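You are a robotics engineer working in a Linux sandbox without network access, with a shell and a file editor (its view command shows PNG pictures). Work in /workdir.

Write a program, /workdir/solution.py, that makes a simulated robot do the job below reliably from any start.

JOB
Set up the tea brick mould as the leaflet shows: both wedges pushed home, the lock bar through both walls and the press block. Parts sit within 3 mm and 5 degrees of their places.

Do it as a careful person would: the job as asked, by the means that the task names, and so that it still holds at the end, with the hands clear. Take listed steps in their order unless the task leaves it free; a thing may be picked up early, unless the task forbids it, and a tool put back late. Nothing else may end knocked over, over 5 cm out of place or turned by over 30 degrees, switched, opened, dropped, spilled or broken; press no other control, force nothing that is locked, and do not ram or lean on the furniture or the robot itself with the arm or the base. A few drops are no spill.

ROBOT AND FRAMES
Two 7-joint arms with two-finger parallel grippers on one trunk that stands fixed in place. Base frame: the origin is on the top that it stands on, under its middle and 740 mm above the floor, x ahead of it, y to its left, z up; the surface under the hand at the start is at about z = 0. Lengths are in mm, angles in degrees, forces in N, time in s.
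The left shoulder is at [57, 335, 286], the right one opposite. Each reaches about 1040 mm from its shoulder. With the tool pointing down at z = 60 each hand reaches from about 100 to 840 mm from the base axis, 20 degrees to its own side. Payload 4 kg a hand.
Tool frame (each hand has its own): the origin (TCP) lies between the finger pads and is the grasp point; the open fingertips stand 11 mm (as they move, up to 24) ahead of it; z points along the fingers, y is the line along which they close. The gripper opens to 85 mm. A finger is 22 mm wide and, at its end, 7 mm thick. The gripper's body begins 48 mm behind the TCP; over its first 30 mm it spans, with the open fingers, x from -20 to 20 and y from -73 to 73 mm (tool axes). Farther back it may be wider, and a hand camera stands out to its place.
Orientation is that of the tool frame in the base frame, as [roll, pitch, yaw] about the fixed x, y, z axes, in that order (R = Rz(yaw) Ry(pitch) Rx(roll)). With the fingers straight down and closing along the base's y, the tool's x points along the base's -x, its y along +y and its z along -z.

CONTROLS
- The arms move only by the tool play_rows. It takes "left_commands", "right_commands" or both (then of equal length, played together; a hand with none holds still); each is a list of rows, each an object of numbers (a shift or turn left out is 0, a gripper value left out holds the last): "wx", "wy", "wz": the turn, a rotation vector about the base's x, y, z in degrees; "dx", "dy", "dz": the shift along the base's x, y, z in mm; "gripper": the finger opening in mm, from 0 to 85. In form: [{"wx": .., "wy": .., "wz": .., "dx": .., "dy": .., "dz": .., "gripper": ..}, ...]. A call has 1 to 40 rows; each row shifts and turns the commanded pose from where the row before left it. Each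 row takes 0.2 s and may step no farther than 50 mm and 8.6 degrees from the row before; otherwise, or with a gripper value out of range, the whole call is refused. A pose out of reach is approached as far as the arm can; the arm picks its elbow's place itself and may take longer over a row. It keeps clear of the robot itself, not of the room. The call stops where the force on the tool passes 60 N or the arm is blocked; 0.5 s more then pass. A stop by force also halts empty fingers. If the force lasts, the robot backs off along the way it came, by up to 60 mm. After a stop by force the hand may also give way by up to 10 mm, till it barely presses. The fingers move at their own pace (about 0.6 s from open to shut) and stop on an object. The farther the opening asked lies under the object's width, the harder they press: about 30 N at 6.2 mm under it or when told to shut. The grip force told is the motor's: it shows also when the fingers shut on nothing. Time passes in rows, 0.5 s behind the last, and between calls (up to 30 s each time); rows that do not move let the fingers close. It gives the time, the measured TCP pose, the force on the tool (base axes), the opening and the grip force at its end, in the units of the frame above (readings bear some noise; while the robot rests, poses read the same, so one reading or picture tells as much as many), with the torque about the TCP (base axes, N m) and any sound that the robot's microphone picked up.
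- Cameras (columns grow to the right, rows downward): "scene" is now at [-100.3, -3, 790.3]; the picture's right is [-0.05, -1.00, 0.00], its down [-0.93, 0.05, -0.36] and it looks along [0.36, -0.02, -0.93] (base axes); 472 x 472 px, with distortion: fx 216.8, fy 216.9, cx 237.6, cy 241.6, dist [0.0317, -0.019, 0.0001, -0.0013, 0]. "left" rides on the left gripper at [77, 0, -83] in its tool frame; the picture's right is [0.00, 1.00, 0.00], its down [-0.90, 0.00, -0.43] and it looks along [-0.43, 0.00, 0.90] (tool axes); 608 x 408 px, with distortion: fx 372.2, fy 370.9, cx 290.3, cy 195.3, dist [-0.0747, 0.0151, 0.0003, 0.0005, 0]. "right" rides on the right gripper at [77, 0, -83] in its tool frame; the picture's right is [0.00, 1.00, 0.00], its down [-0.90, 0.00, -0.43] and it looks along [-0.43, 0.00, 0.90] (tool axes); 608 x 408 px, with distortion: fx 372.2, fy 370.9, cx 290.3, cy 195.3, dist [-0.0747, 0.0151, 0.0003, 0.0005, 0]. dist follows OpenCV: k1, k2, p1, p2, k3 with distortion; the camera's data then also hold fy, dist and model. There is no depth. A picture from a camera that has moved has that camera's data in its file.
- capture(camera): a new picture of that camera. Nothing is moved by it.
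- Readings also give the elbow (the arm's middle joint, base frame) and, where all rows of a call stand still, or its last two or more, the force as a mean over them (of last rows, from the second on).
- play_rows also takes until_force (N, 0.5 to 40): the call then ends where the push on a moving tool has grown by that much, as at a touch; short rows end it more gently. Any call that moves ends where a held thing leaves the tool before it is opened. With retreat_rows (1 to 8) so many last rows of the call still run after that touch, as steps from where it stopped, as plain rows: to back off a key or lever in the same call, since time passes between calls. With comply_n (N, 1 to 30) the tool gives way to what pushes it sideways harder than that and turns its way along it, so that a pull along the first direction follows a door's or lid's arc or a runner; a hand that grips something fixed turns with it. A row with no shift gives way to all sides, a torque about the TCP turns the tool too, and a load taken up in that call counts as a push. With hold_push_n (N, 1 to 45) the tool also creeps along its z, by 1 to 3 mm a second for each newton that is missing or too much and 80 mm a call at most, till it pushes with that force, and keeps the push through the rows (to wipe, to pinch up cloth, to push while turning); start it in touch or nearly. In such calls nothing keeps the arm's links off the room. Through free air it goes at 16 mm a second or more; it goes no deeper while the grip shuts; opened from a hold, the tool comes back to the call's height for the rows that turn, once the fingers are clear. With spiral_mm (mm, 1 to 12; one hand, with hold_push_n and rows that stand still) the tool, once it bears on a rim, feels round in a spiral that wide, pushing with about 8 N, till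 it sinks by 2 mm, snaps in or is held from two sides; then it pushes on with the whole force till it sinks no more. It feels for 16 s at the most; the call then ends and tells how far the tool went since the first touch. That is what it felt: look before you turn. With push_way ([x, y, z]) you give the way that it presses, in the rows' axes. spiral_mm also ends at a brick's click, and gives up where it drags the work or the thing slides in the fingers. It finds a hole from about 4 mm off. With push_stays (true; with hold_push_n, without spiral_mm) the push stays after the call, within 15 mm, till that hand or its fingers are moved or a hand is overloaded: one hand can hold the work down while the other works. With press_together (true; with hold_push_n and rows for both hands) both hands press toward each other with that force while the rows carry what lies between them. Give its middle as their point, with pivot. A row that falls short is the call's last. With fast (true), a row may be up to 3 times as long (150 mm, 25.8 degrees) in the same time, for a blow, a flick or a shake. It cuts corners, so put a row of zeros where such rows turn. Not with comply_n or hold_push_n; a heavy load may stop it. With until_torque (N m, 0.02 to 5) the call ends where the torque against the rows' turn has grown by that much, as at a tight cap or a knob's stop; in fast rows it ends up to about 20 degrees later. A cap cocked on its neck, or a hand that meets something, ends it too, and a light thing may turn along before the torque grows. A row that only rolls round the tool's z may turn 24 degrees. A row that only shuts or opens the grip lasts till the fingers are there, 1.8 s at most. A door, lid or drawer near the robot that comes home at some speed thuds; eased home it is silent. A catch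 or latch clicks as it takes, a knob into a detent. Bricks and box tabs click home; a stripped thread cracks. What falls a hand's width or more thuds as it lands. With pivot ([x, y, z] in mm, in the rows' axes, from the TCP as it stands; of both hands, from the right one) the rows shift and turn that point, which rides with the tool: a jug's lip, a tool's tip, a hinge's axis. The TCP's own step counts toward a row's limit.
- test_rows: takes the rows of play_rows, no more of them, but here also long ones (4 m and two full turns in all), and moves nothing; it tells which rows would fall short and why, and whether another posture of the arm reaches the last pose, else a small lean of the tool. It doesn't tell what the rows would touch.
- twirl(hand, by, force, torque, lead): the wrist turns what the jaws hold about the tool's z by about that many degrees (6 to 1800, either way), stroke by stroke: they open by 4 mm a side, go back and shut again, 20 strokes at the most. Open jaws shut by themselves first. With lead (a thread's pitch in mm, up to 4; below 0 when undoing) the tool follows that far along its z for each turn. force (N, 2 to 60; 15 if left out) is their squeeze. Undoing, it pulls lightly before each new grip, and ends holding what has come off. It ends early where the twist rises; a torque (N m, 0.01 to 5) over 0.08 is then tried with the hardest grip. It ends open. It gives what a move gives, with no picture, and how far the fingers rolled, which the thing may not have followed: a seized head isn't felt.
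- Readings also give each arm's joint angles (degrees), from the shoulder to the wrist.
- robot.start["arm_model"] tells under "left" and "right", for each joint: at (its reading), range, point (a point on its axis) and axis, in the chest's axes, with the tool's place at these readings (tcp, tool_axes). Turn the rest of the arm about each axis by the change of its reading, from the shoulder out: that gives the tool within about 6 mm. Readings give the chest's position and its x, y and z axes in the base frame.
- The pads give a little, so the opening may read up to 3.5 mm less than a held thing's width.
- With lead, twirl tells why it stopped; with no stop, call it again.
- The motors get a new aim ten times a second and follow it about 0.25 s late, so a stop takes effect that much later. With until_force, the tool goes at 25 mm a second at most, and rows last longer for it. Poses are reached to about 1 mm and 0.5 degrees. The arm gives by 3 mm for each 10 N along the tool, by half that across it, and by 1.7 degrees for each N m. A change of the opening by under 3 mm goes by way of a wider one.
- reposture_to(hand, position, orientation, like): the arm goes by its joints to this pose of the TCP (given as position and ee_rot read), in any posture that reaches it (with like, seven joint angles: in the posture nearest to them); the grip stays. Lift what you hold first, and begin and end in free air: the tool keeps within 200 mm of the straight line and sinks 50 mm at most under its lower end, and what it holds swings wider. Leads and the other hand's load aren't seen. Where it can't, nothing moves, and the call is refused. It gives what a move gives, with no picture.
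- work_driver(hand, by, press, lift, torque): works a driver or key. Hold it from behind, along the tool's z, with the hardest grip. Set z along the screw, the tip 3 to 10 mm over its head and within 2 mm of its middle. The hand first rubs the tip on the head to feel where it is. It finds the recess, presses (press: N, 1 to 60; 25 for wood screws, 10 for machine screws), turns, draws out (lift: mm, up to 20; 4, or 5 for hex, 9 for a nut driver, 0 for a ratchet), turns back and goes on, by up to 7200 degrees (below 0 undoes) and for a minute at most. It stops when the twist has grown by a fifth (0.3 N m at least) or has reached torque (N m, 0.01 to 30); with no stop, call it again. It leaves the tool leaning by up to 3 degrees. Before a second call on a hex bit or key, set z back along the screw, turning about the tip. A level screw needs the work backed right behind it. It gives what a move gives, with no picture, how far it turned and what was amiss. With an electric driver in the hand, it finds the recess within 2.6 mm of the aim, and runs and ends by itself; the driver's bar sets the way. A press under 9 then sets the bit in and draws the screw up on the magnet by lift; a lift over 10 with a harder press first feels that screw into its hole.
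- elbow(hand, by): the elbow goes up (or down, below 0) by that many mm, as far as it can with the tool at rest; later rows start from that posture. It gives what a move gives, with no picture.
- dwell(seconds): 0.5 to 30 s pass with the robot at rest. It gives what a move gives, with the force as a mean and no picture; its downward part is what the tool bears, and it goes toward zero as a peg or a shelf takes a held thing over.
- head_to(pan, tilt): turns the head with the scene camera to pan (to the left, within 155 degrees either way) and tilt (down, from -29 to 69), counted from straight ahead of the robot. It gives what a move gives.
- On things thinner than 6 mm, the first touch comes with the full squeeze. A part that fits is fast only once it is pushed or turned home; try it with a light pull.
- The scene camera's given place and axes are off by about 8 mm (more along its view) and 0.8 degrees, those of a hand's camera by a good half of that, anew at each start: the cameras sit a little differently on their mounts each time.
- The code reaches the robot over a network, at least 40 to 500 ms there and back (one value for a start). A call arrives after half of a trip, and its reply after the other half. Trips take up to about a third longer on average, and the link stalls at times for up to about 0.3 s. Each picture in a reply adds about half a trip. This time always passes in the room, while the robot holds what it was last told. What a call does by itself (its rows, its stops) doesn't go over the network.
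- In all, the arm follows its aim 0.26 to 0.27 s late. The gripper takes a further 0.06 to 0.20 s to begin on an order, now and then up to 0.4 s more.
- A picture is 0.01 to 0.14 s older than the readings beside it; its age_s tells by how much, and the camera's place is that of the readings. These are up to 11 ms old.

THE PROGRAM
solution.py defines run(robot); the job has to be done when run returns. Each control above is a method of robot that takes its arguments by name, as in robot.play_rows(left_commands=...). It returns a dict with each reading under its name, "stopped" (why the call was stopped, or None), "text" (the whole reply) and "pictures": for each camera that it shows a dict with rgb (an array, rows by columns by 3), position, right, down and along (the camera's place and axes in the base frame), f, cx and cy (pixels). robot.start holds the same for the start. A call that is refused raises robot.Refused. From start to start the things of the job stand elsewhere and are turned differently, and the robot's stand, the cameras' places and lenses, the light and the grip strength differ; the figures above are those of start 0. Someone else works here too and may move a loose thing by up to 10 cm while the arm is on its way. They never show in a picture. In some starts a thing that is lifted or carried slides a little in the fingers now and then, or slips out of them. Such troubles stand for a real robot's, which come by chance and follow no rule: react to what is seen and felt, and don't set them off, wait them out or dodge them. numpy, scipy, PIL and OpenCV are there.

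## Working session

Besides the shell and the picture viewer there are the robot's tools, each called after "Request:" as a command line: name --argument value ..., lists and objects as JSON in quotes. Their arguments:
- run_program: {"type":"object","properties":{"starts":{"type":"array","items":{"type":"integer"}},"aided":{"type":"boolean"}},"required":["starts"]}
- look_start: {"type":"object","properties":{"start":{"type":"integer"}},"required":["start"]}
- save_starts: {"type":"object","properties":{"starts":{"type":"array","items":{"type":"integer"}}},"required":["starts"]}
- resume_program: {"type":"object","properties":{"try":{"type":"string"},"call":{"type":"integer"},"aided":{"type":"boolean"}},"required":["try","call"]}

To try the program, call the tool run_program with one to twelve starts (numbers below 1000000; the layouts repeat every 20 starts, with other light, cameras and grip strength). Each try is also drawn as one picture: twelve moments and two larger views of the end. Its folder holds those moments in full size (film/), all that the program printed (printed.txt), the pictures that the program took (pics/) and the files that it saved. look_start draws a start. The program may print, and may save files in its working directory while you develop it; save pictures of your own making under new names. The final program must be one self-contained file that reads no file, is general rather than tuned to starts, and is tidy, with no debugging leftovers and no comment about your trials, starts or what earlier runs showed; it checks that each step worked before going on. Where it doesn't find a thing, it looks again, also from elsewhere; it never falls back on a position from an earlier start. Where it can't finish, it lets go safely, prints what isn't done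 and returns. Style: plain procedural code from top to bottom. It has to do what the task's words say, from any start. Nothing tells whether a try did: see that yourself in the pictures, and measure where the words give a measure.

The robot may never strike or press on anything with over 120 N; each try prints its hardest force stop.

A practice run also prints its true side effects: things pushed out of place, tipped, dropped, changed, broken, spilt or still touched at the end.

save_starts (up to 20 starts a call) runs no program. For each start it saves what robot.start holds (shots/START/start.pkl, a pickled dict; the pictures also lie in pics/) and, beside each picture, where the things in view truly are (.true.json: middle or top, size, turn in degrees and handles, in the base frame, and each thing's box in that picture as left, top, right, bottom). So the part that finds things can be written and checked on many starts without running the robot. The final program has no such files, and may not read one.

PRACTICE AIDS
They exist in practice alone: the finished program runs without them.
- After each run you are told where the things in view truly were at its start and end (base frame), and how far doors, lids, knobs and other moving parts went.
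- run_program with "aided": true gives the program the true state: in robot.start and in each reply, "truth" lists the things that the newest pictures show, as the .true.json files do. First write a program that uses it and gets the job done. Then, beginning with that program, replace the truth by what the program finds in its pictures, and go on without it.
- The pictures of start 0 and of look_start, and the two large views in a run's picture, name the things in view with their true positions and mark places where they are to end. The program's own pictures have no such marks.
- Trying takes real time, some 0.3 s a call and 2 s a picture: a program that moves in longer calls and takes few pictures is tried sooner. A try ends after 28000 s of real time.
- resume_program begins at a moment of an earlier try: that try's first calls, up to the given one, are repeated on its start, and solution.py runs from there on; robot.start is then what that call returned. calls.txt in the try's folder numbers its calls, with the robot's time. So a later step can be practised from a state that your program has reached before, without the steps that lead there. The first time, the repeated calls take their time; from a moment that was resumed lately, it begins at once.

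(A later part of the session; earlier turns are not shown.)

```bash
cd /workdir && cat src/d_arm.py src/e_survey.py
```

```text
# ---------------------------------------------------------------- reach and clearance

SHOULDERS = {'left': np.array([60, 330, 285.8]), 'right': np.array([60, -330, 285.8])}
SIDE = {'left': 1, 'right': -1}
UPPER_ARM, FOREARM, WRIST_TO_TCP = 420.8, 314.4, 309.4
DOWN = frame(roll=180)
HAND_MARGINS = np.array([0, 0, 0, 1, 1, 1, 1, 2, 3, 5, 3, 3])
TRAVEL_FLOOR = 56


def joints_for(hand, pose):
    """The joint angles that reach a pose (or each of many) with the elbow up; a stretched or folded arm if out of reach."""
    x, y, z = (pose[..., :3, 3] - WRIST_TO_TCP * pose[..., :3, 2] - SHOULDERS[hand]).T
    span = np.clip(np.sqrt(x * x + y * y + z * z), 110, UPPER_ARM + FOREARM - 0.01)
    bend = np.arccos((span ** 2 - UPPER_ARM ** 2 - FOREARM ** 2) / (2 * UPPER_ARM * FOREARM))
    swing = np.arctan2(y, x)
    lean = np.arctan2(np.hypot(x, y), z) - np.arctan2(FOREARM * np.sin(bend), UPPER_ARM + FOREARM * np.cos(bend))
    forearm = Rotation.from_euler('yz', np.transpose([lean + bend, swing]))
    (xx, yx, _), (xy, yy, _), (xz, yz, zz) = (forearm.inv().as_matrix() @ pose[..., :3, :3] * [-1, -1, 1]).T
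    sign = np.where(xz >= 0, 1, -1)
    roll = np.arctan2(sign * yz, sign * xz)
    tilt = sign * np.arccos(np.clip(zz, -1, 1))
    twist = np.arctan2(yx - xy, xx + yy) - roll
    side = SIDE[hand]
    return wrap(np.degrees([-side * swing, lean, 0 * lean, bend, side * roll, tilt, side * twist]))


def pose_for(hand, joints):
    swing, lean, _, bend, roll, tilt, twist = joints
    side = SIDE[hand]
    return (frame(*SHOULDERS[hand], -side * swing, lean) @ frame(z=UPPER_ARM, pitch=bend)
            @ frame(z=FOREARM, yaw=side * roll, pitch=tilt) @ frame(z=WRIST_TO_TCP, yaw=side * twist + 180))


def leeway(hand, pose):
    """Degrees left to the nearest joint limit; below zero where the arm should not go."""
    swing, _, _, bend, roll, tilt, twist = joints_for(hand, pose)
    return np.min([bend - 14, 2 * (142.5 - bend), 112 - abs(tilt), 168 - abs(twist),
                   168 - abs(wrap(roll + twist)), 150 - abs(swing)], axis=0)


def column(foot, head, radius):
    ring = radius * np.array([(np.cos(angle), np.sin(angle), 0) for angle in np.arange(16) * np.pi / 8])
    return (np.linspace(foot, head, int(norm(np.subtract(head, foot)) / 15) + 2)[:, None] + ring).reshape(-1, 3)


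def obstacles(hand, spared=None):
    """Surface points of all that the hand must keep clear of, each with the margin that it asks for."""
    side = -SIDE[hand]
    robot = np.vstack([column((0, 0, 0), (0, 0, 110), 50), column((0, 0, 110), (-130, 0, 790), 22),
                       column((60, 330, 0), (60, 330, 340), 46), column((60, -330, 0), (60, -330, 340), 46),
                       column((60, 330 * side, 286), (155, 510 * side, 650), 50)])
    groups = [(robot, 20), (STATE['leaflets'], 6)]
    for thing in without(STATE['things'], spared):
        groups.append((apply(thing['pose'], SHAPES[thing['kind']]['surface']), 4 if is_loose(thing) else 1.2))
    return np.vstack([np.insert(points, 3, margin, axis=1) for points, margin in groups])


def box_clearance(boxes, extra, pose, around, floor):
    """The least room left between boxes at a pose and the obstacles or a floor, after their margins."""
    low, high = boxes[:, ::2], boxes[:, 1::2]
    local = apply(inv(pose), around[:, :3])
    local[:, 1] = abs(local[:, 1])
    near = ((local > low.min(0) - 50) & (local < high.max(0) + 50)).all(1)
    gaps = norm(np.maximum(np.maximum(low[:, None] - local[near], local[near] - high[:, None]), 0), axis=2)
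    up = pose[2, :3] * (1, -np.sign(pose[2, 1]), 1)
    heights = pose[2, 3] + np.minimum(low * up, high * up).sum(1) - floor
    return min((gaps - around[near, 3] - extra[:, None]).min(initial=30), (heights - extra).min())


def clearance(pose, opening, around, floor=1.2):
    return box_clearance(hand_boxes(min(opening, 85)), HAND_MARGINS, pose, around, floor)


def load_clearance(kind, pose, around, floor):
    corners = SHAPES[kind]['corners']
    bounds = np.stack([corners.min(0), corners.max(0)], 1).reshape(1, 6)
    return box_clearance(bounds, np.zeros(1), pose, around, floor)


# ---------------------------------------------------------------- moving

def command(control, **arguments):
    STATE['reply'] = getattr(STATE['robot'], control)(**arguments)
    return STATE['reply']


def reading(hand, name):
    return STATE['reply'][f'{hand}_{name}']


def tool_of(hand):
    roll, pitch, yaw = reading(hand, 'ee_rot')
    return frame(*reading(hand, 'position'), yaw, pitch, roll)


def look(hand):
    picture = STATE['robot'].capture(camera=hand)['pictures'][hand]
    return make_view(picture, hand, tool_of(hand), reading(hand, 'opening'))


def rows_between(start, end, pace):
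    shift, turn = difference(start, end)
    count = int(max(norm(shift) / pace, norm(turn) / 7.5)) + 1
    return [dict(zip(('dx', 'dy', 'dz', 'wx', 'wy', 'wz'), map(float, np.r_[shift, turn] / count)))] * count


def follow_load(hand):
    """Carry the held part's pose along with the hand, and notice if the fingers have lost it."""
    load = STATE['load'].get(hand)
    if load:
        load['thing']['pose'] = tool_of(hand) @ load['in_hand']
        if reading(hand, 'opening') < load['width'] - 5:
            del STATE['load'][hand]
            STATE['dropped'].add(load['thing']['kind'])
            raise Setback(f"the {load['thing']['kind']} slipped out of the fingers")


def play(hand, rows, **options):
    """Play any number of rows; tell why they were stopped, if they were."""
    stopped = None
    while rows and not stopped:
        stopped = command('play_rows', **{hand + '_commands': rows[:40]}, **options)['stopped']
        rows = rows[40:]
    follow_load(hand)
    return stopped


def pause(count, **row):
    return [dict(row, dx=0)] * count


def line_to(hand, pose, pace=20, **options):
    """Go straight to a pose. The arm scatters round its aim by half a millimetre, so a small miss counts only in part."""
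    start = tool_of(hand)
    shift, turn = difference(STATE['aim'][hand], start)
    if norm(shift) < 2 and norm(turn) < 1:
        start = moved(STATE['aim'][hand], 0.4 * shift, 0.4 * turn)
    STATE['aim'][hand] = pose
    return play(hand, rows_between(start, pose, pace) + pause(2), **options)


def set_fingers(hand, opening):
    play(hand, pause(3, gripper=float(min(opening, 85))))


def route(hand, start, end, opening, load=None):
    """A free way from start to end: straight moves out, swings by the joints, straight moves in. None if there is none.

    It is a list of poses, each with whether the joints swing to it.
    """
    around = obstacles(hand, load and load['thing'])

    def room(pose, floor):
        gap = clearance(pose, opening, around, floor)
        return min(gap, load_clearance(load['thing']['kind'], pose @ load['in_hand'], around, floor)) if load else gap

    def can_slide(here, there):
        """Never closer to anything than at the outset, or than the margins allow."""
        shift, least = there[:3, 3] - here[:3, 3], min(0, room(here, -50)) - 1
        steps = np.linspace(0, shift, int(norm(shift) / 25) + 2)
        return leeway(hand, there) > -2 and all(room(moved(here, step), -50) > least for step in steps)

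    def can_swing(here, there, needed):
        here, there = joints_for(hand, here), joints_for(hand, there)
        steps = np.linspace(here, there, int(abs(here - there).max() / 3) + 2)
        return all(room(pose_for(hand, joints), TRAVEL_FLOOR) >= needed for joints in steps)

    def exits(pose, height):
        """Straight ways from a pose to about that height, where there is room to swing."""
        top = next((raised(pose, rise) for rise in np.arange(height - pose[2, 3], 0, -10)
                    if leeway(hand, raised(pose, rise)) > 0), pose)
        ways = [[pose, top]]
        for shift in ((90, 0, 0), (70, -70 * np.sign(pose[1, 3]), 0), (-70, 0, 0), (150, 0, 0)):
            ways += [[pose, top, moved(top, shift)], [pose, moved(pose, shift), moved(top, shift)]][:1 + (pose[2, 3] > 110)]
        return [way for way in ways if room(way[-1], TRAVEL_FLOOR) >= 8 and all(map(can_slide, way, way[1:]))]

    lowest = 240 if max(start[2, 3], end[2, 3]) > 330 else 0
    heights = [height for height in (0, 120, 150, 180, 210, 240, 290, 340, 400) if height >= lowest]
    options = []
    for height in heights:
        for out, back in itertools.product(exits(start, height), exits(end, height)):
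            middle = pose_for(hand, (joints_for(hand, out[-1]) + joints_for(hand, back[-1])) / 2)
            detours = [[]] + [[moved(middle, (shift, 0, max(0, height - middle[2, 3])))] for shift in (-80, 80, -180)]
            options += [(max(height, 100) + 25 * len(out + back + detour) - 3 * needed, needed, out, detour, back)
                        for detour, needed in itertools.product(detours, (20, 8))]
        for _, needed, out, detour, back in sorted(options, key=lambda option: option[0]):
            swings = [out[-1], *detour, back[-1]]
            if all(leeway(hand, pose) > 0 for pose in detour) and all(map(can_swing, swings, swings[1:], [needed] * 2)):
                return [(pose, False) for pose in out[1:]] + [(pose, True) for pose in swings[1:]] + [
                    (pose, False) for pose in back[-2::-1]]
        options = []
    return None


def swing_to(hand, pose):
    """Go to a pose in free air by the joints, ending with the elbow straight up."""
    angles = Rotation.from_matrix(pose[:3, :3]).as_euler('xyz', degrees=True)
    try:
        stopped = command('reposture_to', hand=hand, position=pose[:3, 3].tolist(), orientation=angles.tolist(),
                          like=joints_for(hand, pose).tolist())['stopped']
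    except STATE['robot'].Refused as refusal:
        raise Setback(f'the {hand} arm cannot go there: {refusal}') from None
    follow_load(hand)
    if stopped:
        raise Setback(f'the {hand} hand was held up on its way')


def travel(hand, end, opening=None):
    """Take the hand, with what it holds, to a pose in free air; the fingers change their opening once it has risen."""
    openings = reading(hand, 'opening'), opening or reading(hand, 'opening')
    stops = route(hand, tool_of(hand), end, max(openings), STATE['load'].get(hand))
    if stops is None:
        raise Setback(f'no free way for the {hand} hand')
    for stop, by_joints in stops:
        if max(map(norm, difference(tool_of(hand), stop))) > 3:
            if by_joints:
                swing_to(hand, stop)
            elif line_to(hand, stop):
                raise Setback(f'the {hand} hand was held up on its way')
        if opening and abs(opening - reading(hand, 'opening')) > 3:
            set_fingers(hand, opening)
    if max(map(norm, difference(tool_of(hand), end))) > 8:
        raise Setback(f'the {hand} hand did not arrive')


def parking_pose(hand):
    return frame(300, 760 * SIDE[hand], 380, 60 * SIDE[hand]) @ DOWN


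def make_way_for(hand):
    other = HANDS[hand == 'left']
    if norm(difference(tool_of(other), parking_pose(other))[0]) > 30:
        travel(other, parking_pose(other))


# ---------------------------------------------------------------- looking around

WANTED = {'bed': 1, 'press block': 1, 'long wall': 2, 'plate': 1, 'short wall': 2, 'wedge': 2, 'lock bar': 1}
SURVEYS = ([(330, 450), (330, 150)], [(450, 120), (450, 400), (280, 680)], [(230, 30), (380, 580), (400, 280)])


def the_bed():
    return STATE['things'][0]


def seated(kind):
    return [part for part in the_bed()['parts'] if part['kind'] == kind]


def overhead_pose(x, y):
    """The tool pose from which the hand's camera looks almost straight down from high above that spot."""
    return frame(x, y, 520, pitch=-20) @ DOWN @ frame(*-NOMINAL_MOUNT[:3, 3])


def survey(spots):
    views = []
    for hand in HANDS:
        if abs(tool_of(HANDS[hand == 'left'])[1, 3]) < 400:
            make_way_for(hand)
        for x, y in spots:
            travel(hand, overhead_pose(x, y * SIDE[hand]), 85)
            views.append(look(hand))
    return views


def viewpoints(hand, target, count):
    """Up to `count` reachable tool poses that see the target from close by and from different sides."""
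    around = obstacles(hand)
    options = []
    for distance, pitch, yaw in itertools.product((240, 320, 420), (0, -20, 15, -40), range(0, 360, 15)):
        camera = frame(*target, yaw, pitch) @ DOWN @ moved(NOMINAL_MOUNT, -NOMINAL_MOUNT[:3, 3]) @ frame(z=-distance)
        pose = camera @ inv(NOMINAL_MOUNT)
        if leeway(hand, pose) > 4 and clearance(pose, 85, around) > 25:
            options.append((distance / 4 + abs(pitch), yaw, pose))
    chosen = []
    while options and len(chosen) < count:
        chosen.append(min(options, key=lambda option: option[0] - min([abs(wrap(option[1] - other[1])) for other in chosen] + [120])))
        options = [option for option in options if abs(wrap(option[1] - chosen[-1][1])) > 25]
    return sorted((pose for _, _, pose in chosen), key=lambda pose: joints_for(hand, pose)[6])


def calibrate(bed, views):
    """Find how the hand cameras sit on their mounts, by looking at the bed from several sides."""
    fit(views, [bed], ON_TABLE, reach=14, calibrate=True)
    close = []
    for hand in HANDS[::-1]:
        make_way_for(hand)
        for pose in viewpoints(hand, centre_of(bed), 4):
            travel(hand, pose, 85)
            close.append(look(hand))
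            fit(views + close, [bed], ON_TABLE, reach=30, calibrate=True)
    if min((agreement([view], bed) for view in close), default=0) < 0.5:
        raise Setback('the pictures of the bed do not agree')
    return close


def find_missing(views, toppled):
    """Add the things that these pictures show to the known ones; tell whether all are known now."""
    for kind, count in WANTED.items():
        missing = count - sum(thing['kind'] == kind for thing in STATE['things'])
        if missing:
            STATE['things'] += find(views, kind, missing, STATE['things'], kind in toppled)
    return len(STATE['things']) == sum(WANTED.values())


def find_parts(views):
    """Find all loose parts, taking more pictures while some are missing."""
    for spots in SURVEYS[1:]:
        if find_missing(views, STATE['dropped']):
            return
        views += survey(spots)
    find_missing(views, STATE['dropped'])
    find_missing(views, WANTED)


def first_look():
    """Find the bed, calibrate the hand cameras on it, and find the parts."""
    STATE.update(things=[], mount={hand: NOMINAL_MOUNT for hand in HANDS})
    views, beds = [], []
    for spots in SURVEYS:
        if not beds:
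            views += survey(spots)
            map_table(views)
            beds = [bed for view in views for bed in find([view], 'bed', 1, [], least=0.45)]
    if not beds:
        raise Setback('the bed is not to be seen')
    STATE['things'] = [dict(max(beds, key=lambda bed: bed['score']), parts=[])]
    close = calibrate(the_bed(), views)
    find_parts(views)
    fit(views + close, STATE['things'], ON_TABLE, widths=(3, 2, 1.5), calibrate=True)
    map_table(views)
    STATE['calibrated'] = True


def find_mould(views):
    """Find the bed again, with the parts that sit in it; tell whether it is there."""
    bed, results = the_bed(), []
    rough = [pose for view in views for _, pose in guesses(view, 'bed', SHAPES['bed']['rests'], [])]
    last = bed['pose']
    for pose in [last, *rough, *(pose @ frame(yaw=180) for pose in rough)]:
        put(bed, pose)
        fit(views, [bed], ON_TABLE, bed['parts'], reach=8)
        mould = [bed, *bed['parts']]
        score = np.mean([agreement(views, thing, mould) for thing in mould]) * min(1, agreement(views, bed, mould) / 0.55)
        results.append((score - norm(difference(last, bed['pose'])[1]) / 3000, bed['pose']))
    score, pose = max(results, key=lambda result: result[0])
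    put(bed, pose if score > 0.4 else last)
    return score > 0.4


def look_again():
    """After a setback nothing is taken for granted: find the mould and all loose parts afresh."""
    views = survey(SURVEYS[0])
    for spots in SURVEYS[1:]:
        if find_mould(views):
            break
        views += survey(spots)
    STATE['things'] = [the_bed(), *the_bed()['parts']]
    find_parts(views)
    map_table(views)
```

```bash
cd /workdir && cat src/f_plan.py src/g_steps.py; cat dev/debug.py
```

```text
# ---------------------------------------------------------------- choosing a grip

# Ways to hold each kind of part: the axis along which the fingers close, its width there, and spots for the fingertips.
HOLDS = {'plate': [(1, 52.4, [(x, 0, 7) for x in (0, -20, 20)]), (2, 10.6, [(x, 0, 5.3) for x in (-10, 10)])],
         'long wall': [(1, 14.8, [(x, 0, 54) for x in (0, -24, 24)]), (2, 71.8, [(x, 0, 35.9) for x in (-24, 24)])],
         'short wall': [(1, 11.9, [(x, 0, 25) for x in (0, -8, 8)]), (0, 62.6, [(0, 0, 22)])],
         'wedge': [(0, 39.8, [(0, y, 30) for y in (4, 6, 8)] + [(0, -1, 24)]), (1, 15.8, [(0, 0, 28)]),
                   (2, 37.8, [(0, -2.5, 18.9)])],
         'press block': [(1, 13.7, [(x, 0, 48) for x in (0, -20, 20)]), (2, 61.8, [(x, 0, 30.9) for x in (-20, 20)])],
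         'lock bar': [(1, 9.9, [(x, 0, 5) for x in (-20, 20)])]}
# Where each kind of part sits on the bed, on one side or at one end; the other is half a turn away.
SEATS = {'plate': frame(z=15.4), 'long wall': frame(0, 34.5, 10.3), 'short wall': frame(48.2, 0, 18.2, 90),
         'wedge': frame(0, 50.4, 18.2), 'press block': frame(z=40.6), 'lock bar': frame(z=62.4, yaw=90)}
HOVER = 78
# How far out of its seat the bar is when it comes down beside the mould, and when the hand takes its second grip.
BAR_START, BAR_REGRIP = 116, 38


def seats_for(kind):
    """The goals on the bed that a part of this kind may still go to. The bar may slide in from either side."""
    seats = [frame(yaw=turn) @ SEATS[kind] for turn in (0, 180)]
    if kind == 'short wall':
        seats += [seat @ frame(yaw=180) for seat in seats]
    taken = [part['seat'][:2, 3] for part in seated(kind)]
    return [dict(seat=seat, pose=the_bed()['pose'] @ seat, side=side, cost=0)
            for seat, side in itertools.product(seats, (1, -1) if kind == 'lock bar' else (0,))
            if all(norm(seat[:2, 3] - place) > 5 for place in taken)]


def free_places(thing):
    """Goals on bare spots of the mat where a part can be set down, to be gripped afresh."""
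    spots = FLOOR_PLAN[::3, ::3][STATE['bare'][::3, ::3]][:, :2]
    around = obstacles('left', thing)
    room = KDTree(around[around[:, 2] < 140, :2]).query(spots)[0]
    others = [centre_of(other)[:2] for other in STATE['things']]
    spots, room = (values[KDTree(others).query(spots)[0] < 150] for values in (spots, room))
    reach = norm(SHAPES[thing['kind']]['corners'][:, :2], axis=1).max()
    goals = []
    for ideal in ((380, 0), (400, 300), (400, -300)):
        costs = norm(spots - ideal, axis=1) / 100 + np.maximum(0, 110 - room) / 15 + 100 * (room < reach + 12)
        if costs.min() < 100:
            goals += [dict(pose=frame(*spots[costs.argmin()], 0, yaw) @ rest, cost=costs.min() / 3, dead_end=0)
                      for rest, yaw in itertools.product(SHAPES[thing['kind']]['rests'], range(0, 360, 30))]
    return goals


def turns_needed(kind, pose):
    """How many quarter turns in the hand it takes to stand a resting part upright."""
    up = pose[2, :3]
    if up[2] > 0.9:
        return 0
    return 1 if abs(up[2]) < 0.5 and any(axis < 2 and abs(up[axis]) < 0.5 for axis, _, _ in HOLDS[kind]) else 2


def grips(kind, pose):
    """Tool poses, in the frame of a resting part, that come at it from above; the part's width there; their costs."""
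    found = []
    for axis, width, spots in HOLDS[kind]:
        closing, downward = np.eye(3)[axis], -pose[2, :3]
        if abs(downward @ closing) > 0.5:
            continue
        downward = unit(downward - closing * (downward @ closing))
        for spot, sign, lean in itertools.product(spots, (1, -1), range(-70, 71, 10)):
            grip = frame(*spot)
            grip[:3, :3] = np.transpose([np.cross(sign * closing, downward), sign * closing, downward])
            grip = grip @ frame(pitch=lean)
            lever = norm(np.cross(spot - SHAPES[kind]['centre'], downward))
            found += [(backed(grip, finger_reach(width) - depth), width, lever / 15 - depth / 6) for depth in (10, 6, 3, 0, -2)]
    return map(np.array, zip(*found))


def way_in(kind, goal, grip):
    """Poses that the tool goes through as it brings a part to a goal, from the outside in."""
    if goal.get('side'):
        poses = [goal['pose'] @ frame(goal['side'] * out) @ grip for out in (BAR_START, 2 * BAR_REGRIP, BAR_REGRIP)]
        return [raised(poses[0], 45), *poses]
    top = 80 if 'seat' not in goal else {'plate': 65, 'long wall': 80, 'press block': 55}.get(kind, 78)
    return [raised(goal['pose'] @ grip, rise) for rise in (top, 25, 10, 0)]


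def taking_pose(pose, plan):
    """Where the tool takes the part: at the grip, but rolled about the fingertips if there is little room."""
    reach = finger_reach(plan['width'])
    return pose @ plan['grip'] @ frame(z=reach, roll=plan['roll']) @ frame(z=-reach)


def can_take(thing, pose, plan, around):
    """Whether the open hand gets to that grip, and closes, without touching anything else."""
    own = np.insert(apply(pose, SHAPES[thing['kind']]['surface']), 3, 0, axis=1)
    tool, width = taking_pose(pose, plan), plan['width']
    for hand, failed in STATE['failed']:
        if hand == plan['hand'] and max(map(norm, difference(failed, tool))) < 16:
            return False
    return (clearance(tool, width, around) > 0 and clearance(pose @ plan['grip'], width + 4, own) > 0
            and all(clearance(backed(tool, distance), width + 16, around) > 0 for distance in (0.7, 25, 50, HOVER))
            and clearance(raised(tool, 45), width, around) > 0 and leeway(plan['hand'], tool) > 0)


def plans(thing, pose, goals, rolls):
    """For each goal that a part at this pose can be brought to in one grip, the best plan; the best first."""
    kind = thing['kind']
    all_grips, widths, grip_costs = grips(kind, pose)
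    options = []
    for hand in HANDS:
        tools = pose @ all_grips
        slack = np.min([leeway(hand, poses) for poses in (tools, backed(tools, HOVER), raised(tools, 45))], axis=0)
        for number, goal in enumerate(goals):
            way = way_in(kind, goal, all_grips)
            least = np.min([slack, leeway(hand, way[0]), leeway(hand, way[-1])], axis=0)
            lean = np.degrees(np.arccos(np.clip(-np.maximum(tools[:, 2, 2], way[-1][:, 2, 2]), -1, 1)))
            costs = goal['cost'] + grip_costs + lean / 10 + np.maximum(0, 20 - least) / 5
            options += [(costs[index], hand, index, number) for index in np.flatnonzero((least > 0) & (lean < 72))]
    around = {hand: obstacles(hand, thing) for hand in HANDS}
    takes, reached = {}, set()
    for cost, hand, index, number in sorted(options):
        if (hand, index) not in takes:
            tries = [dict(thing=thing, hand=hand, grip=all_grips[index], width=widths[index], roll=roll) for roll in rolls]
            takes[hand, index] = next((plan for plan in tries if can_take(thing, pose, plan, around[hand])), None)
        plan, goal = takes[hand, index], goals[number]
        if plan and number not in reached and all(
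                clearance(tool, plan['width'] + 7, around[hand]) > 0 for tool in way_in(kind, goal, plan['grip'])[::-1]):
            reached.add(number)
            yield dict(plan, goal=goal, cost=cost)


def first_carry(thing, pose, carries, places, rolls=(0,)):
    """The plan for the first of so many carries that take a part from this pose to a seat; None if there is none."""
    kind = thing['kind']
    if turns_needed(kind, pose) >= carries:
        return None
    if carries == 1:
        return next(plans(thing, pose, seats_for(kind), rolls), None)
    goals = [goal for goal in places if max(turns_needed(kind, goal['pose']), goal['dead_end']) < carries - 1]
    for plan in plans(thing, pose, goals, rolls):
        if first_carry(thing, plan['goal']['pose'], carries - 1, places):
            return plan
        plan['goal']['dead_end'] = carries - 1
    return None


def next_carry(kind):
    """The best plan for any loose part of this kind: straight to its seat if it can be, else by way of the table."""
    choices = [(thing, free_places(thing)) for thing in STATE['things'] if thing['kind'] == kind and is_loose(thing)]
    if not choices:
        raise Setback(f'no loose {kind} is to be seen')
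    for carries, rolls in itertools.product((1, 2, 3, 4), ((0,), (5, -5, 10, -10))):
        found = [plan for thing, places in choices if (plan := first_carry(thing, thing['pose'], carries, places, rolls))]
        if found:
            return min(found, key=lambda plan: plan['cost'])
    raise Setback(f'no grip brings the {kind} to its seat')


# ---------------------------------------------------------------- picking and seating

ORDER = ('plate', 'long wall', 'long wall', 'short wall', 'short wall', 'wedge', 'wedge', 'press block', 'lock bar')
IN_HAND = (4, 0.4, 4, 0.3, 4, 0.5)
IN_SEAT = (0.5, 0.5, 0.1, 0.3, 0.1, 0.4)
# Heights over the seat at which a part first meets a narrow gap, the highest first.
ENTRIES = {'plate': (2.7,), 'long wall': (7.8,), 'short wall': (64,), 'wedge': (20,), 'press block': (41.5, 13.5)}
# Where to try next, in mm across the way in, when a part does not enter.
SEARCH = [(0, 0), (0, 0), (0.8, 0), (-0.8, 0), (0, 0.8), (0, -0.8), (0, 0), (0.9, 0.9), (-0.9, -0.9), (0.9, -0.9), (-0.9, 0.9),
          (1.6, 0), (-1.6, 0), (0, 1.6), (0, -1.6)]


def take_hold(hand, thing, width):
    set_fingers(hand, 0)
    if not -4.5 < reading(hand, 'opening') - width < 1.5:
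        raise Setback(f"the fingers did not close on the {thing['kind']}")
    STATE['load'][hand] = dict(thing=thing, width=width, in_hand=inv(tool_of(hand)) @ thing['pose'], origin=tool_of(hand))


def let_go(hand):
    set_fingers(hand, STATE['load'].pop(hand)['width'] + 7)


def rise(hand, height):
    line_to(hand, raised(tool_of(hand), height), 8)


def pick(plan):
    """Take the part and lift it. Returns False, with the hand still open, if it lies otherwise than was planned for."""
    hand, thing, width = plan['hand'], plan['thing'], plan['width']
    planned = thing['pose']
    make_way_for(hand)
    travel(hand, backed(taking_pose(planned, plan), HOVER), min(width + 16, 85))
    if fit_either_way([look(hand)], thing, STATE['things'], reach=24) < 0.5:
        raise Setback(f"the {thing['kind']} is not where it was")
    if max(map(norm, difference(planned, thing['pose']))) > 5:
        return False
    for distance in (HOVER - 15, 4, 0):
        if line_to(hand, backed(taking_pose(thing['pose'], plan), distance), 5, until_force=6) and distance:
            raise Setback(f"the fingers met something on their way to the {thing['kind']}")
    take_hold(hand, thing, width)
    STATE['load'][hand]['in_hand'] = inv(plan['grip'])
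    rise(hand, 45)
    check_load(hand, look(hand))
    return True


def check_load(hand, view):
    """Measure how the part sits in the fingers; tell how well the picture bears that out."""
    load = STATE['load'][hand]
    fit([view], [load['thing']], IN_HAND, axes=view['tool'], reach=16)
    load['in_hand'] = inv(view['tool']) @ load['thing']['pose']
    return agreement([view], load['thing'])


def check_mould(view):
    """Measure where the bed and the parts in it are; tell how well the picture bears that out."""
    bed = the_bed()
    fit([view], [bed], (3, 3, 0.02, 0.01, 0.01, 2), STATE['things'], widths=(4, 2, 1.5))
    if agreement([view], bed, STATE['things']) < 0.6:
        fit([view], [bed], ON_TABLE, STATE['things'], reach=30)
    fit([view], bed['parts'], IN_SEAT, STATE['things'], axes=bed['pose'], widths=(3, 2, 1.5))
    return agreement([view], bed, STATE['things'])


def on_bed(thing, point):
    return apply(inv(the_bed()['pose']) @ thing['pose'], np.array(point, float))


def aim(kind, seat):
    """The seat, in the base frame, adjusted to where the parts around it really are."""
    seat = seat.copy()
    walls = sorted(seated('long wall'), key=lambda wall: on_bed(wall, (0, 0, 0))[1])
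    if kind == 'short wall':
        near, far = (max((on_bed(wall, (x, -2.5, 72)) for x in (-48.2, 48.2)), key=lambda end: end[0] * seat[0, 3]) for wall in walls)
        seat = moved(seat, 0, (0, 0, np.degrees(np.arctan2(near[0] - far[0], far[1] - near[1]))))
        seat[:2, 3] = (near + far)[:2] / 2
    elif kind == 'wedge':
        face = on_bed(walls[int(seat[1, 3] > 0)], (0, 7.4, 35))[1]
        seat[1, 3] = face + np.sign(face) * 8.5
    elif kind == 'press block':
        seat[0, 3] = np.mean([on_bed(wall, (0, 0, 36))[0] for wall in seated('short wall')])
        seat[1, 3] = np.mean([on_bed(wall, (0, 0, 72))[1] for wall in walls])
    elif kind == 'lock bar':
        near, far = (on_bed(wall, (0, 0, 57.15)) for wall in walls)
        seat = moved(seat, 0, (0, 0, np.degrees(np.arctan2(near[0] - far[0], far[1] - near[1]))))
        seat[0, 3] = (near + far)[0] / 2
    return the_bed()['pose'] @ seat


def take_aim(hand, seat):
    """Look at the mould and the held part; give the tool pose that has the part in its seat."""
    view, load = look(hand), STATE['load'][hand]
    if check_load(hand, view) < 0.4:
        raise Setback(f"the {load['thing']['kind']} has shifted in the fingers")
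    if check_mould(view) < 0.5:
        raise Setback('the bed is not where it was')
    return aim(load['thing']['kind'], seat) @ inv(load['in_hand'])


def height_over(hand, pose):
    return tool_of(hand)[2, 3] - pose[2, 3]


def lower_into_seat(hand, kind, seat):
    """Bring the held part down through each narrow gap, feeling its way, till it rests in its seat."""
    home = take_aim(hand, seat)
    outward = (the_bed()['pose'] @ seat)[:3, 1] * (kind == 'wedge')
    line_to(hand, moved(raised(home, height_over(hand, home) - 3), 2.5 * outward), 4, until_force=5)
    for entry in ENTRIES[kind]:
        line_to(hand, moved(raised(home, entry + 4), 2.5 * outward), 4, until_force=5)
        for offset in SEARCH:
            home = moved(take_aim(hand, seat), the_bed()['pose'][:3, :2] @ offset + 1.2 * outward)
            line_to(hand, raised(home, entry + 2), 1, until_force=4)
            line_to(hand, raised(home, entry - 5), 1, until_force=4)
            if height_over(hand, home) < max(entry - 2.5, 1.3):
                break
            rise(hand, 4)
        else:
            raise Setback(f'the {kind} does not go in')
    home = moved(home, -1.2 * outward)
    if height_over(hand, home) > 5:
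        line_to(hand, raised(home, 3), 4, until_force=8)
    line_to(hand, raised(home, -4), 1, until_force=6)
    if kind == 'wedge':
        line_to(hand, raised(home, -12), 1, until_force=22)
    if abs(height_over(hand, home)) > 2:
        raise Setback(f'the {kind} does not come down to its seat')


def slide_bar_in(hand, goal):
    """Slide the held bar through the walls and the block, then take it by its end and push it to the middle."""
    load = STATE['load'][hand]
    home = take_aim(hand, goal['seat'])
    outward = aim('lock bar', goal['seat'])[:3, 0] * goal['side']
    across = np.transpose([np.cross(outward, (0, 0, 1)), (0, 0, 1)])
    line_to(hand, moved(home, BAR_START * outward), 4, until_force=5)
    for offset in SEARCH:
        home = moved(take_aim(hand, goal['seat']), 1.5 * across @ offset)
        out = difference(home, tool_of(hand))[0] @ outward
        line_to(hand, moved(home, (out - 2) * outward), 2, until_force=5)
        line_to(hand, moved(home, BAR_REGRIP * outward), 3, until_force=6)
        if difference(home, tool_of(hand))[0] @ outward < BAR_REGRIP + 3:
            break
        line_to(hand, moved(tool_of(hand), 7 * outward), 3)
    else:
        raise Setback('the lock bar does not go in')
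    let_go(hand)
    line_to(hand, moved(home, 2 * BAR_REGRIP * outward), 5, until_force=6)
    take_hold(hand, load['thing'], load['width'])
    rest = difference(load['thing']['pose'], aim('lock bar', goal['seat']))[0] @ outward
    if line_to(hand, moved(tool_of(hand), rest * outward), 3, until_force=8):
        raise Setback('the lock bar does not go through')


def set_down(hand, pose):
    """Lower the held part to where the tool is at that pose, till it touches, and leave it there."""
    travel(hand, raised(pose, 80))
    if not line_to(hand, raised(pose, 5), 5, until_force=4):
        line_to(hand, raised(pose, -6), 1, until_force=3)
    let_go(hand)
    rise(hand, 70)


def carry(plan):
    """Take the part just picked to its goal. Tell whether it is seated now."""
    hand, thing, goal = plan['hand'], plan['thing'], plan['goal']
    grip = inv(STATE['load'][hand]['in_hand'])
    if 'seat' not in goal:
        set_down(hand, goal['pose'] @ grip)
        thing['pose'] = goal['pose']
        return False
    travel(hand, way_in(thing['kind'], goal, grip)[0])
    if thing['kind'] == 'lock bar':
        slide_bar_in(hand, goal)
    else:
        lower_into_seat(hand, thing['kind'], goal['seat'])
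    let_go(hand)
    thing['seat'] = goal['seat']
    the_bed()['parts'].append(thing)
    rise(hand, 60)
    check_mould(look(hand))
    return True


def seat_part(kind):
    for _ in range(10):
        plan = next_carry(kind)
        STATE['failed'].append((plan['hand'], taking_pose(plan['thing']['pose'], plan)))
        done = pick(plan) and carry(plan)
        STATE['failed'].pop()
        if done:
            return
    raise Setback(f'the {kind} does not get to its seat')


def free_hands():
    """Put back whatever a hand still holds, and lift both hands clear."""
    for hand in HANDS:
        load = STATE['load'].get(hand)
        if load:
            rise(hand, max(0, 100 - load['thing']['pose'][2, 3]))
            set_down(hand, load['origin'])
        elif tool_of(hand)[2, 3] < 150:
            set_fingers(hand, reading(hand, 'opening') + 7)
            rise(hand, 70)


def start_high():
    for hand in HANDS:
        line_to(hand, raised(tool_of(hand), 400 - tool_of(hand)[2, 3]), 40)
    for hand in HANDS:
        swing_to(hand, overhead_pose(330, 450 * SIDE[hand]))


def run(robot):
    build_shapes()
    STATE.update(robot=robot, reply=robot.start, things=[], load={}, leaflets=np.zeros((0, 3)), calibrated=False,
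                 dropped=set(), failed=[], aim={hand: np.eye(4) for hand in HANDS})
    start_high()
    for attempt in range(MOST_ATTEMPTS):
        try:
            if attempt:
                free_hands()
            if STATE['calibrated']:
                look_again()
            else:
                first_look()
            for kind in ORDER[len(the_bed()['parts']):]:
                seat_part(kind)
            break
        except Setback as setback:
            print('Setback:', setback)
    for hand in HANDS:
        make_way_for(hand)


MOST_ATTEMPTS = 3


# ======== development only ========
import pickle, time, traceback, copy, functools
np.set_printoptions(precision=1, suppress=True, linewidth=300)
_LOG = open('log.txt', 'w'); _VIEWS = []; _N = [0]
def log(*a): print(f"[{_N[0]} {STATE['reply']['time']:.0f}s]", *a, file=_LOG, flush=True)
def _six(T): return np.r_[T[:3, 3], Rotation.from_matrix(T[:3, :3]).as_euler('xyz', degrees=True)]
def _state(): return copy.deepcopy({k: v for k, v in STATE.items() if k not in ('robot', 'reply', 'truth')})
class _Robot:
    def __init__(self, robot): self.r = robot; self.start = robot.start; self.Refused = robot.Refused
    def __getattr__(self, name):
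        def f(**kw):
            try: out = getattr(self.r, name)(**kw)
            except self.Refused as e:
                _N[0] += 1; log('   !! REFUSED', name, kw if name != 'play_rows' else '', e); raise
            _N[0] += 1
            if name == 'capture':
                _VIEWS.append(dict(n=_N[0], pic=out['pictures'][kw['camera']], hand=kw['camera'], tool=tool_of(kw['camera']), opening=reading(kw['camera'], 'opening'), truth=out.get('truth')))
                STATE['truth'] = out.get('truth')
            elif name != 'test_rows':
                h = kw.get('hand') or ('left' if 'left_commands' in kw else 'right')
                extra = [l for l in out['text'].split('\n') if l.strip() and not l.startswith(('left_', 'right_', 'time', 'chest', 'head', 'truth', 'left joints', 'right joints', 'stopped in row'))]
                st = out['stopped']
                if st and 'the force on the tool changed' in st: st = 'touch'
                if st or extra: log('   !!', name, st, out[h + '_wrist_force'], extra)
            return out
        return f
def _trace(name, show):
    fn = globals()[name]
    def g(*a, **k):
        try: r = fn(*a, **k)
        except Setback as e:
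            log(name, 'SETBACK', e); raise
        s = show(r, *a, **k)
        if s: log(name, s)
        return r
    globals()[name] = g
def _snap():
    if _VIEWS: _VIEWS[-1].update(things=[dict(kind=t['kind'], pose=t['pose'].copy(), placed=not is_loose(t)) for t in STATE['things']], mount=dict(STATE['mount']))
    return ''
def _err(h, pose): return np.concatenate(difference(pose, tool_of(h)))
def _onbed(t): return _six(inv(t['seat']) @ inv(the_bed()['pose']) @ t['pose'])
def _list(): return '\n' + '\n'.join(f"      {t['kind']} {_six(t['pose'])} {t['score']:.2f}" for t in STATE['things'] if 'seat' not in t)
_trace('line_to', lambda r, h, pose, *a, **k: f"{a} {k} err {_err(h, pose)} F {reading(h, 'wrist_force')} op {reading(h, 'opening')}")
_trace('travel', lambda r, h, pose, *a, **k: f"{h} {_six(pose)} dq {np.abs(np.array(reading(h, 'joint angles')) - joints_for(h, pose)).max():.0f}")
_trace('set_fingers', lambda r, h, o: f"{o:.1f} -> {reading(h, 'opening')} grip {reading(h, 'grip_force')} F {reading(h, 'wrist_force')}")
_trace('check_load', lambda r, h, *a: f"{r:.2f} in_hand {_six(STATE['load'][h]['in_hand'])}" + _snap())
_trace('check_mould', lambda r, *a: f"{r:.2f} bed {_six(the_bed()['pose'])[[0, 1, 5]]} " + ' '.join(f"{t['kind'][:2]}{_onbed(t)}" for t in the_bed()['parts'][-2:]) + _snap())
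_trace('first_look', lambda r: _list() + str([np.concatenate(difference(NOMINAL_MOUNT, STATE['mount'][h])) for h in HANDS]) + _snap())
_trace('look_again', lambda r: _list() + _snap())
_trace('find_mould', lambda r, v: f"{r} {_six(the_bed()['pose'])}")
def _planned(p, kind):
    _STATES[_N[0]] = _state()
    return f"==== {kind} {p['hand']} grip {_six(p['grip'])} roll {p['roll']} cost {p['cost']:.1f} " + ('seat' if 'seat' in p['goal'] else f"stage {_six(p['goal']['pose'])}")
_STATES = {}
_trace('next_carry', _planned)
_trace('pick', lambda r, p: f"{r}")
_trace('carry', lambda r, p: f"{r}")
_trace('fit_either_way', lambda r, v, t, o, reach=0: reach and f"{t['kind']} {r:.2f} {_six(t['pose'])}" + _snap())
_run = run
def run(robot):
    t0 = time.time()
    try: _run(_Robot(robot))
    except Exception:
        traceback.print_exc(file=_LOG); print('CRASH', traceback.format_exc()[-300:])
    log('real time', time.time() - t0, 'cpu', time.process_time()); _LOG.close()
    pickle.dump(dict(views=_VIEWS, states=_STATES, state=_state()), open('views.pkl', 'wb'))
```

View /workdir/start0/pics/000_scene.png

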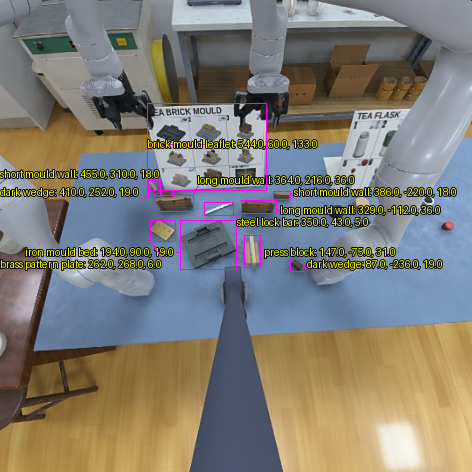

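```bash
cd /workdir && ls runs | tail -20; ls runs/016_start9; cat lg.sh dev/show.py dev/data.py dev/t4.py; W=230 ./lg.sh 016_start9 330 420
```

```text
009_start6
009_start7
009_start8
009_start9
010_start12
010_start13
010_start14
010_start15
010_start16
010_start17
010_start18
010_start19
011_start9
012_start9
013_start9
014_start9
015_start9
016_start1
016_start7
016_start9
calls.txt
film
film.png
log.txt
pics
printed.txt
solution.py
views.pkl
#!/bin/bash
# usage: lg.sh run from to [pattern]
grep -v "^ *File\|^    " runs/$1/log.txt | sed -E 's/ +/ /g; s/\[ /[/g; s/ \]/]/g; s/\{\} //; s/\{.until_force.: ([0-9]+)\}/uf\1/; s/line_to/L/; s/!! play_rows/!!/; s/-0\. /0 /g; s/\. / /g' | awk -v a=$2 -v b=$3 '{n=substr($1,2)+0; if (n>=a && n<=b) print}' | grep -E "${4:-.}" | cut -c1-${W:-200}
exec(open('/workdir/dev/data.py').read())
# usage: show.py run n n n ... ; env K scale, O=0 no overlay
import os
D=pickle.load(open(f'runs/{sys.argv[1]}/views.pkl','rb'))
V={v['n']:v for v in D['views']}
ims=[]; k=float(os.environ.get('K',1))
for n in map(int,sys.argv[2:]):
    v=V[min(V,key=lambda m:abs(m-n))]
    STATE['mount']=dict(v.get('mount') or D['state']['mount'])
    view=make_view(v['pic'],v['hand'],v['tool'],v['opening'])
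    view['image']=255*(v['pic']['rgb']/255.)**float(os.environ.get('G',0.8))
    im=np.ascontiguousarray(draw(view,v.get('things',[]) if os.environ.get('O','1')=='1' else [],k=k))
    cv2.putText(im,str(v['n']),(5,20),0,0.6,(0,255,255),2); ims.append(im)
c=int(os.environ.get('C',2))
while len(ims)%c: ims.append(ims[0]*0)
cv2.imwrite('/tmp/a.png',np.vstack([np.hstack(ims[i:i+c]) for i in range(0,len(ims),c)]))
import glob,pickle,sys,time
import numpy as np
np.set_printoptions(precision=2,suppress=True,linewidth=170)
for f in sorted(glob.glob('/workdir/src/*.py')): exec(compile(open(f).read(),f,'exec'))
build_shapes(); STATE.update(failed=[],dropped=set(),load={})
NAMES={'iron mould bed':('bed',0),'brass pattern plate':('plate',0),'long mould wall':('long wall',0),'short mould wall':('short wall',90),'dark wedge':('wedge',0),'press block':('press block',0),'steel lock bar':('lock bar',90)}
def true_things(truth):
    return [dict(kind=NAMES[t['name']][0],pose=frame(t['centre'][0],t['centre'][1],TABLE,t['yaw']+NAMES[t['name']][1])) for t in truth if t['name'] in NAMES]
def old_view(s):
    T=np.eye(4); T[:3,3],T[:3,:3]=s['pose']
    v=make_view(s['pic'],s['hand'],T,s['opening']); v['rgb']=s['pic']['rgb']; return v
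def survey_data(n):
    d=pickle.load(open(sorted(glob.glob(f'/workdir/runs/0[01][089]_start{n}/shots.pkl'))[0],'rb'))
    import json
    t=json.load(open(f'/workdir/shots/{n}/pics/000_scene.true.json'))['things']
    STATE['mount']={h:NOMINAL_MOUNT.copy() for h in HANDS}
    return [old_view(s) for s in d['shots']],true_things(t),t
def draw(view,things,k=2,flip=True):
    im=cv2.resize(np.clip(view['image'],0,255).astype(np.uint8)[:,:,::-1],None,fx=k,fy=k,interpolation=cv2.INTER_CUBIC)
    for t in things:
        w,px,ac=visible_edges(view,t,things)
        for q in px: cv2.circle(im,tuple(np.round((q*k+(k-1)/2)*16).astype(int)),12,(0,0,255),-1,cv2.LINE_AA,4)
    return im[::-1,::-1] if flip else im
def yaw_of(T): return np.degrees(np.arctan2(T[1,0],T[0,0]))
exec(open('/workdir/dev/data.py').read())
F=pickle.load(open('dev/survey_fit.pkl','rb'))
for n in map(int,sys.argv[1:]):
    views,_,t=survey_data(n); STATE['mount'],things=F[n]
    map_table(views); STATE['things']=things; things[0]['parts']=[]; assert things[0]['kind']=='bed'
    line=''; t0=time.time()
    for kind in ORDER:
        line+=' '+kind[:2]+':'
        while True:
            try: p=next_carry(kind)
            except Setback as e:
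                line+='NONE'; x=[x for x in things if x['kind']==kind and is_loose(x)][0]; g=seats_for(kind)[0]; x.update(pose=g['pose'],seat=g['seat']); things[0]['parts'].append(x); break
            x=p['thing']; g=p['grip']; a=taking_pose(x['pose'],p); b=way_in(kind,p['goal'],g)[0]
            r=route(p['hand'],raised(a,45),b,p['width'],dict(thing=x,in_hand=inv(g)))
            r0=route(p['hand'],parking_pose(p['hand']),backed(a,HOVER),min(85,p['width']+16))
            line+=f"{p['hand'][0]}{p['cost']:.0f}t{np.degrees(np.arccos(-g[2,2])):.0f}"+(' NOROUTE' if r is None else f'h{max(q[0][2,3] for q in r):.0f}/{len(r)}'+(f"R{p['roll']}" if p['roll'] else ''))+(' NOROUTE0' if r0 is None else '')
            x['pose']=p['goal']['pose']
            if 'seat' in p['goal']: x['seat']=p['goal']['seat']; things[0]['parts'].append(x); break
            line+='>'
    print(n,round(time.time()-t0),line,flush=True)
[330 886s] L (8,) err [0.1 -0.3 0.6 0.1 -0.1 -0.] F [0.0, 0.5, -0.1] op 14.0
[331 886s] check_load 0.89 in_hand [0.3 -0.1 62.2 179.8 0.6 -179.9]
[331 886s] pick True
[332 889s] L () err [0.1 -0.4 0.3 0 0 0.] F [-0.2, 0.4, -0.6] op 14.0
[333 889s] !! reposture_to stopped (left hand): the held thing left the tool; the commanded pose is now the measured one [0.1, 0.0, 0.8] ['stopped (left hand): the held thing left the tool; the commanded pose is now the measured o
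[333 892s] travel SETBACK the press block slipped out of the fingers
[333 892s] carry SETBACK the press block slipped out of the fingers
[334 894s] L () err [-1.1 0 0.6 0 0 -0.1] F [-1.1, -0.4, 0.1] op 0.1
[335 896s] set_fingers 85.0 -> 85.2 grip 0.0 F [-0.9, 0.1, -0.3]
[336 902s] travel left [286.1 450 415.7 180 -20 0.] dq 2
[338 909s] travel left [286.1 150 415.7 180 -20 0.] dq 0
[340 916s] travel left [300 760 380 180 0 60.] dq 0
[341 919s] travel right [286.1 -450 415.7 180 -20 0.] dq 1
[343 926s] travel right [286.1 -150 415.7 180 -20 0.] dq 0
[344 926s] find_mould True [330.5 9 -0.2 0 0 5.9]
[344 926s] look_again 
[344 926s] next_carry ==== press block left grip [0 0 62.7 180 0 180.] roll 0 cost -1.7 seat
[345 939s] travel right [300 -760 380 180 0 -60.] dq 2
[346 942s] set_fingers 29.7 -> 29.3 grip 0.0 F [0.6, -0.1, 0.1]
[348 950s] L () err [0 0 0.3 0.1 -0.2 -0.] F [-0.1, 0.5, 0.6] op 29.3
[348 950s] travel left [191.3 -6.4 140.5 -180 0 -102.5] dq 1
[349 950s] fit_either_way press block 0.94 [191.3 -6 -0.2 0 0 77.3]
[350 953s] L (5,) uf6 err [0.4 0.6 -0.3 0.1 -0.2 0.2] F [-0.1, -0.4, -1.1] op 29.3
[351 956s] L (5,) uf6 err [-0.2 -0.5 -0.1 0.1 -0.2 0.2] F [-0.8, -0.1, 0.7] op 29.3
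[352 958s] L (5,) uf6 err [-0.3 -0.5 0.3 0.1 0.1 -0.1] F [0.1, -0.2, -0.3] op 29.3
[353 959s] set_fingers 0.0 -> 13.7 grip 38.7 F [-0.2, -0.6, 0.3]
[354 962s] L (8,) err [0.2 0 -0.4 0 0 0.] F [-0.7, 0.7, -1.8] op 13.7
[355 962s] check_load 0.90 in_hand [-0.4 0 62.6 179.9 0.4 179.9]
[355 962s] pick True
[356 964s] L () err [-0.2 0.8 -0.4 0 0 0.] F [0.5, 0.4, -1.4] op 13.7
[358 971s] travel left [330.5 9.1 158 179.9 -0.4 5.8] dq 0
[359 971s] check_load 0.86 in_hand [-0.2 0.1 63.1 179.8 0.2 179.7]
[359 971s] check_mould 0.94 bed [331.1 9 5.9] we[-0.7 0.6 -0.8 0 0 0.2] we[0.9 0 -1.9 -0.5 0 -0.]
[360 973s] L (4,) uf5 err [-0.7 0.1 -0.4 0.2 -0.2 0.3] F [0.0, 0.4, -0.8] op 13.7
[361 974s] L (4,) uf5 err [-0.8 0 0.4 0.2 0.3 -0.2] F [-0.2, -0.4, -0.4] op 13.7
[362 974s] check_load 0.86 in_hand [-0.3 0.1 63.2 179.8 0.2 179.7]
[362 974s] check_mould 0.94 bed [330.4 9.1 5.9] we[-0.8 0.5 -0.8 0 0 0.3] we[1 0.1 -1.9 -0.5 0 -0.]
[363 976s] L (1,) uf4 err [-0.5 0.4 -0.1 -0.4 -0.1 -0.] F [0.5, 0.2, -0.9] op 13.7
[364 979s] L (1,) uf4 err [-0.3 0 0.1 -0.3 -0.1 -0.] F [-0.1, -0.1, -1.0] op 13.7
[365 981s] L (4,) uf5 err [-0.5 -0.1 0.2 0 0.1 0.1] F [-0.6, -0.5, -1.0] op 13.7
[366 981s] check_load 0.89 in_hand [-0.3 0 63.4 179.7 0.2 179.7]
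[366 981s] check_mould 0.94 bed [330.6 9.2 5.9] we[-0.9 0.5 -0.8 0 0 0.3] we[1.2 0.3 -1.9 -0.5 0 -0.]
[367 983s] L (1,) uf4 err [0 -0.1 0.1 0.1 0.1 -0.1] F [0.5, -0.1, -1.6] op 13.7
[368 986s] L (1,) uf4 err [0 0.2 -0.8 0.1 0.1 -0.1] F [0.1, 0.7, -0.7] op 13.7
[369 988s] L (4,) uf8 err [0.1 0 0.4 0.1 0.1 -0.1] F [0.5, -0.2, -1.7] op 13.7
[370 988s] !! touch [0.4, -0.3, 0.3] []
[370 990s] L (1,) uf6 err [0 -0.1 3.1 0.1 0.2 -0.1] F [0.4, -0.3, 0.3] op 13.7
[371 992s] set_fingers 20.7 -> 20.5 grip 0.0 F [0.5, 0.6, 0.2]
[372 994s] L (8,) err [-0.3 -0.1 0.3 0 0 0.] F [0.1, 0.3, 0.4] op 20.5
[373 994s] check_mould 0.94 bed [330.4 9.2 5.9] we[1.1 0.1 -1.9 -0.5 0 -0.] pr[-0.2 0 -0.8 -0.1 -0.2 -0.2]
[373 994s] carry True
[373 994s] next_carry ==== lock bar left grip [-20 0 26.7 180 0 180.] roll 0 cost 0.8 seat
[374 997s] set_fingers 25.9 -> 25.6 grip 0.0 F [0.5, 0.9, 0.0]
[375 1005s] travel left [274 -169.1 104.5 180 0 -160.9] dq 2
[376 1005s] fit_either_way lock bar 0.86 [292.8 -162.3 -0.2 0 0 19.]
[377 1007s] L (5,) uf6 err [-0.4 0.2 0.4 0.1 0 0.1] F [-0.6, -0.2, 0.3] op 25.6
[378 1011s] L (5,) uf6 err [-0.4 0.1 0.4 0.1 0 0.1] F [-0.6, -0.5, 0.1] op 25.6
[379 1012s] L (5,) uf6 err [-0.3 -0.3 0.4 0 0 0.1] F [0.5, 0.5, -0.3] op 25.6
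[380 1014s] set_fingers 0.0 -> 10.3 grip 38.4 F [-0.3, 0.1, -0.5]
[381 1016s] L (8,) err [0 0.2 0.5 0 0 0.] F [-0.3, 0.2, -1.2] op 10.3
[382 1016s] check_load 0.80 in_hand [-20.6 -0.1 30.7 -180 -2.1 180.]
[382 1016s] pick True
[383 1020s] L () err [-1.2 -0.5 -0.4 0 0 0.] F [0.5, 0.0, -0.7] op 10.3
[385 1033s] travel left [316.4 146.2 137.2 -180 2.1 95.9] dq 1
[386 1033s] check_load 0.83 in_hand [-20.1 0 28.4 180 -1.6 -179.9]
[386 1033s] check_mould 0.92 bed [330.6 8.9 5.9] we[1.1 0.1 -1.9 -0.5 0 -0.] pr[-0.2 0 -0.8 -0.1 -0.2 -0.2]
[387 1037s] L (4,) uf5 err [1 0.8 0.4 0.1 0 0.5] F [-0.1, -0.3, -1.2] op 10.3
[388 1037s] check_load 0.80 in_hand [-20.6 0.1 28.3 180 -0.7 -179.9]
[388 1037s] check_mould 0.87 bed [330.6 8.6 5.9] we[1.1 0.1 -1.9 -0.5 0 -0.] pr[-0.2 0 -0.8 -0.1 -0.2 -0.2]
[389 1039s] L (2,) uf5 err [0.4 -0.5 -0.5 -0.3 -0.1 0.1] F [1.0, 0.5, -0.9] op 10.3
[390 1039s] !! touch [-0.2, 1.6, -2.2] []
[390 1044s] L (3,) uf6 err [-1.3 13.1 0.2 0 -0.1 0.2] F [-0.2, 1.6, -2.2] op 10.3
[391 1046s] L (3,) err [0.6 -0.5 -0.1 -0.1 0 -0.1] F [-0.5, -0.3, -3.8] op 10.3
[392 1046s] check_load 0.65 in_hand [-21.7 0 28.6 180 1 179.8]
[392 1046s] check_mould 0.80 bed [330.3 8.7 5.8] we[1.1 0.1 -1.9 -0.5 0 -0.] pr[-0.2 0 -0.8 -0.1 -0.2 -0.2]
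[393 1048s] L (2,) uf5 err [0.2 -0.6 0.1 -0.2 0.1 0.] F [0.4, 0.4, -2.4] op 10.3
[394 1050s] L (3,) uf6 err [0.9 0.6 -0.1 -0.3 0.1 0.] F [0.3, 0.5, -2.9] op 10.3
[395 1052s] set_fingers 16.9 -> 17.3 grip 0.1 F [0.3, 0.2, 0.1]
[396 1055s] L (5,) uf6 err [0 0.1 0.3 -0.3 0.1 0.] F [0.5, -0.2, -0.7] op 17.3
[397 1056s] set_fingers 0.0 -> 9.9 grip 39.2 F [1.5, 0.3, 0.7]
[398 1060s] L (3,) uf8 err [-0.2 0.4 0.1 0.1 0 -0.] F [0.4, -0.8, 0.4] op 9.9
[399 1062s] set_fingers 16.9 -> 17.1 grip 0.0 F [-0.1, -0.3, -0.1]
[400 1065s] L (8,) err [0.8 -0.4 0.2 0 0 0.] F [-0.7, -0.4, 0.3] op 17.1
[401 1065s] check_mould 0.86 bed [330.4 8.8 5.9] pr[-0.4 0.7 -0.8 -0.2 -0.2 -0.2] lo[-1.2 0.1 0 -0.1 -0.2 -0.]
[401 1065s] carry True
[402 1068s] L () err [0.8 0.1 -0.6 0 0 0.] F [-0.1, 0.4, 1.1] op 17.1
[403 1076s] travel left [300 760 380 180 0 60.] dq 0
[403 1076s] real time 1166.4598922729492 cpu 82.706086044
```

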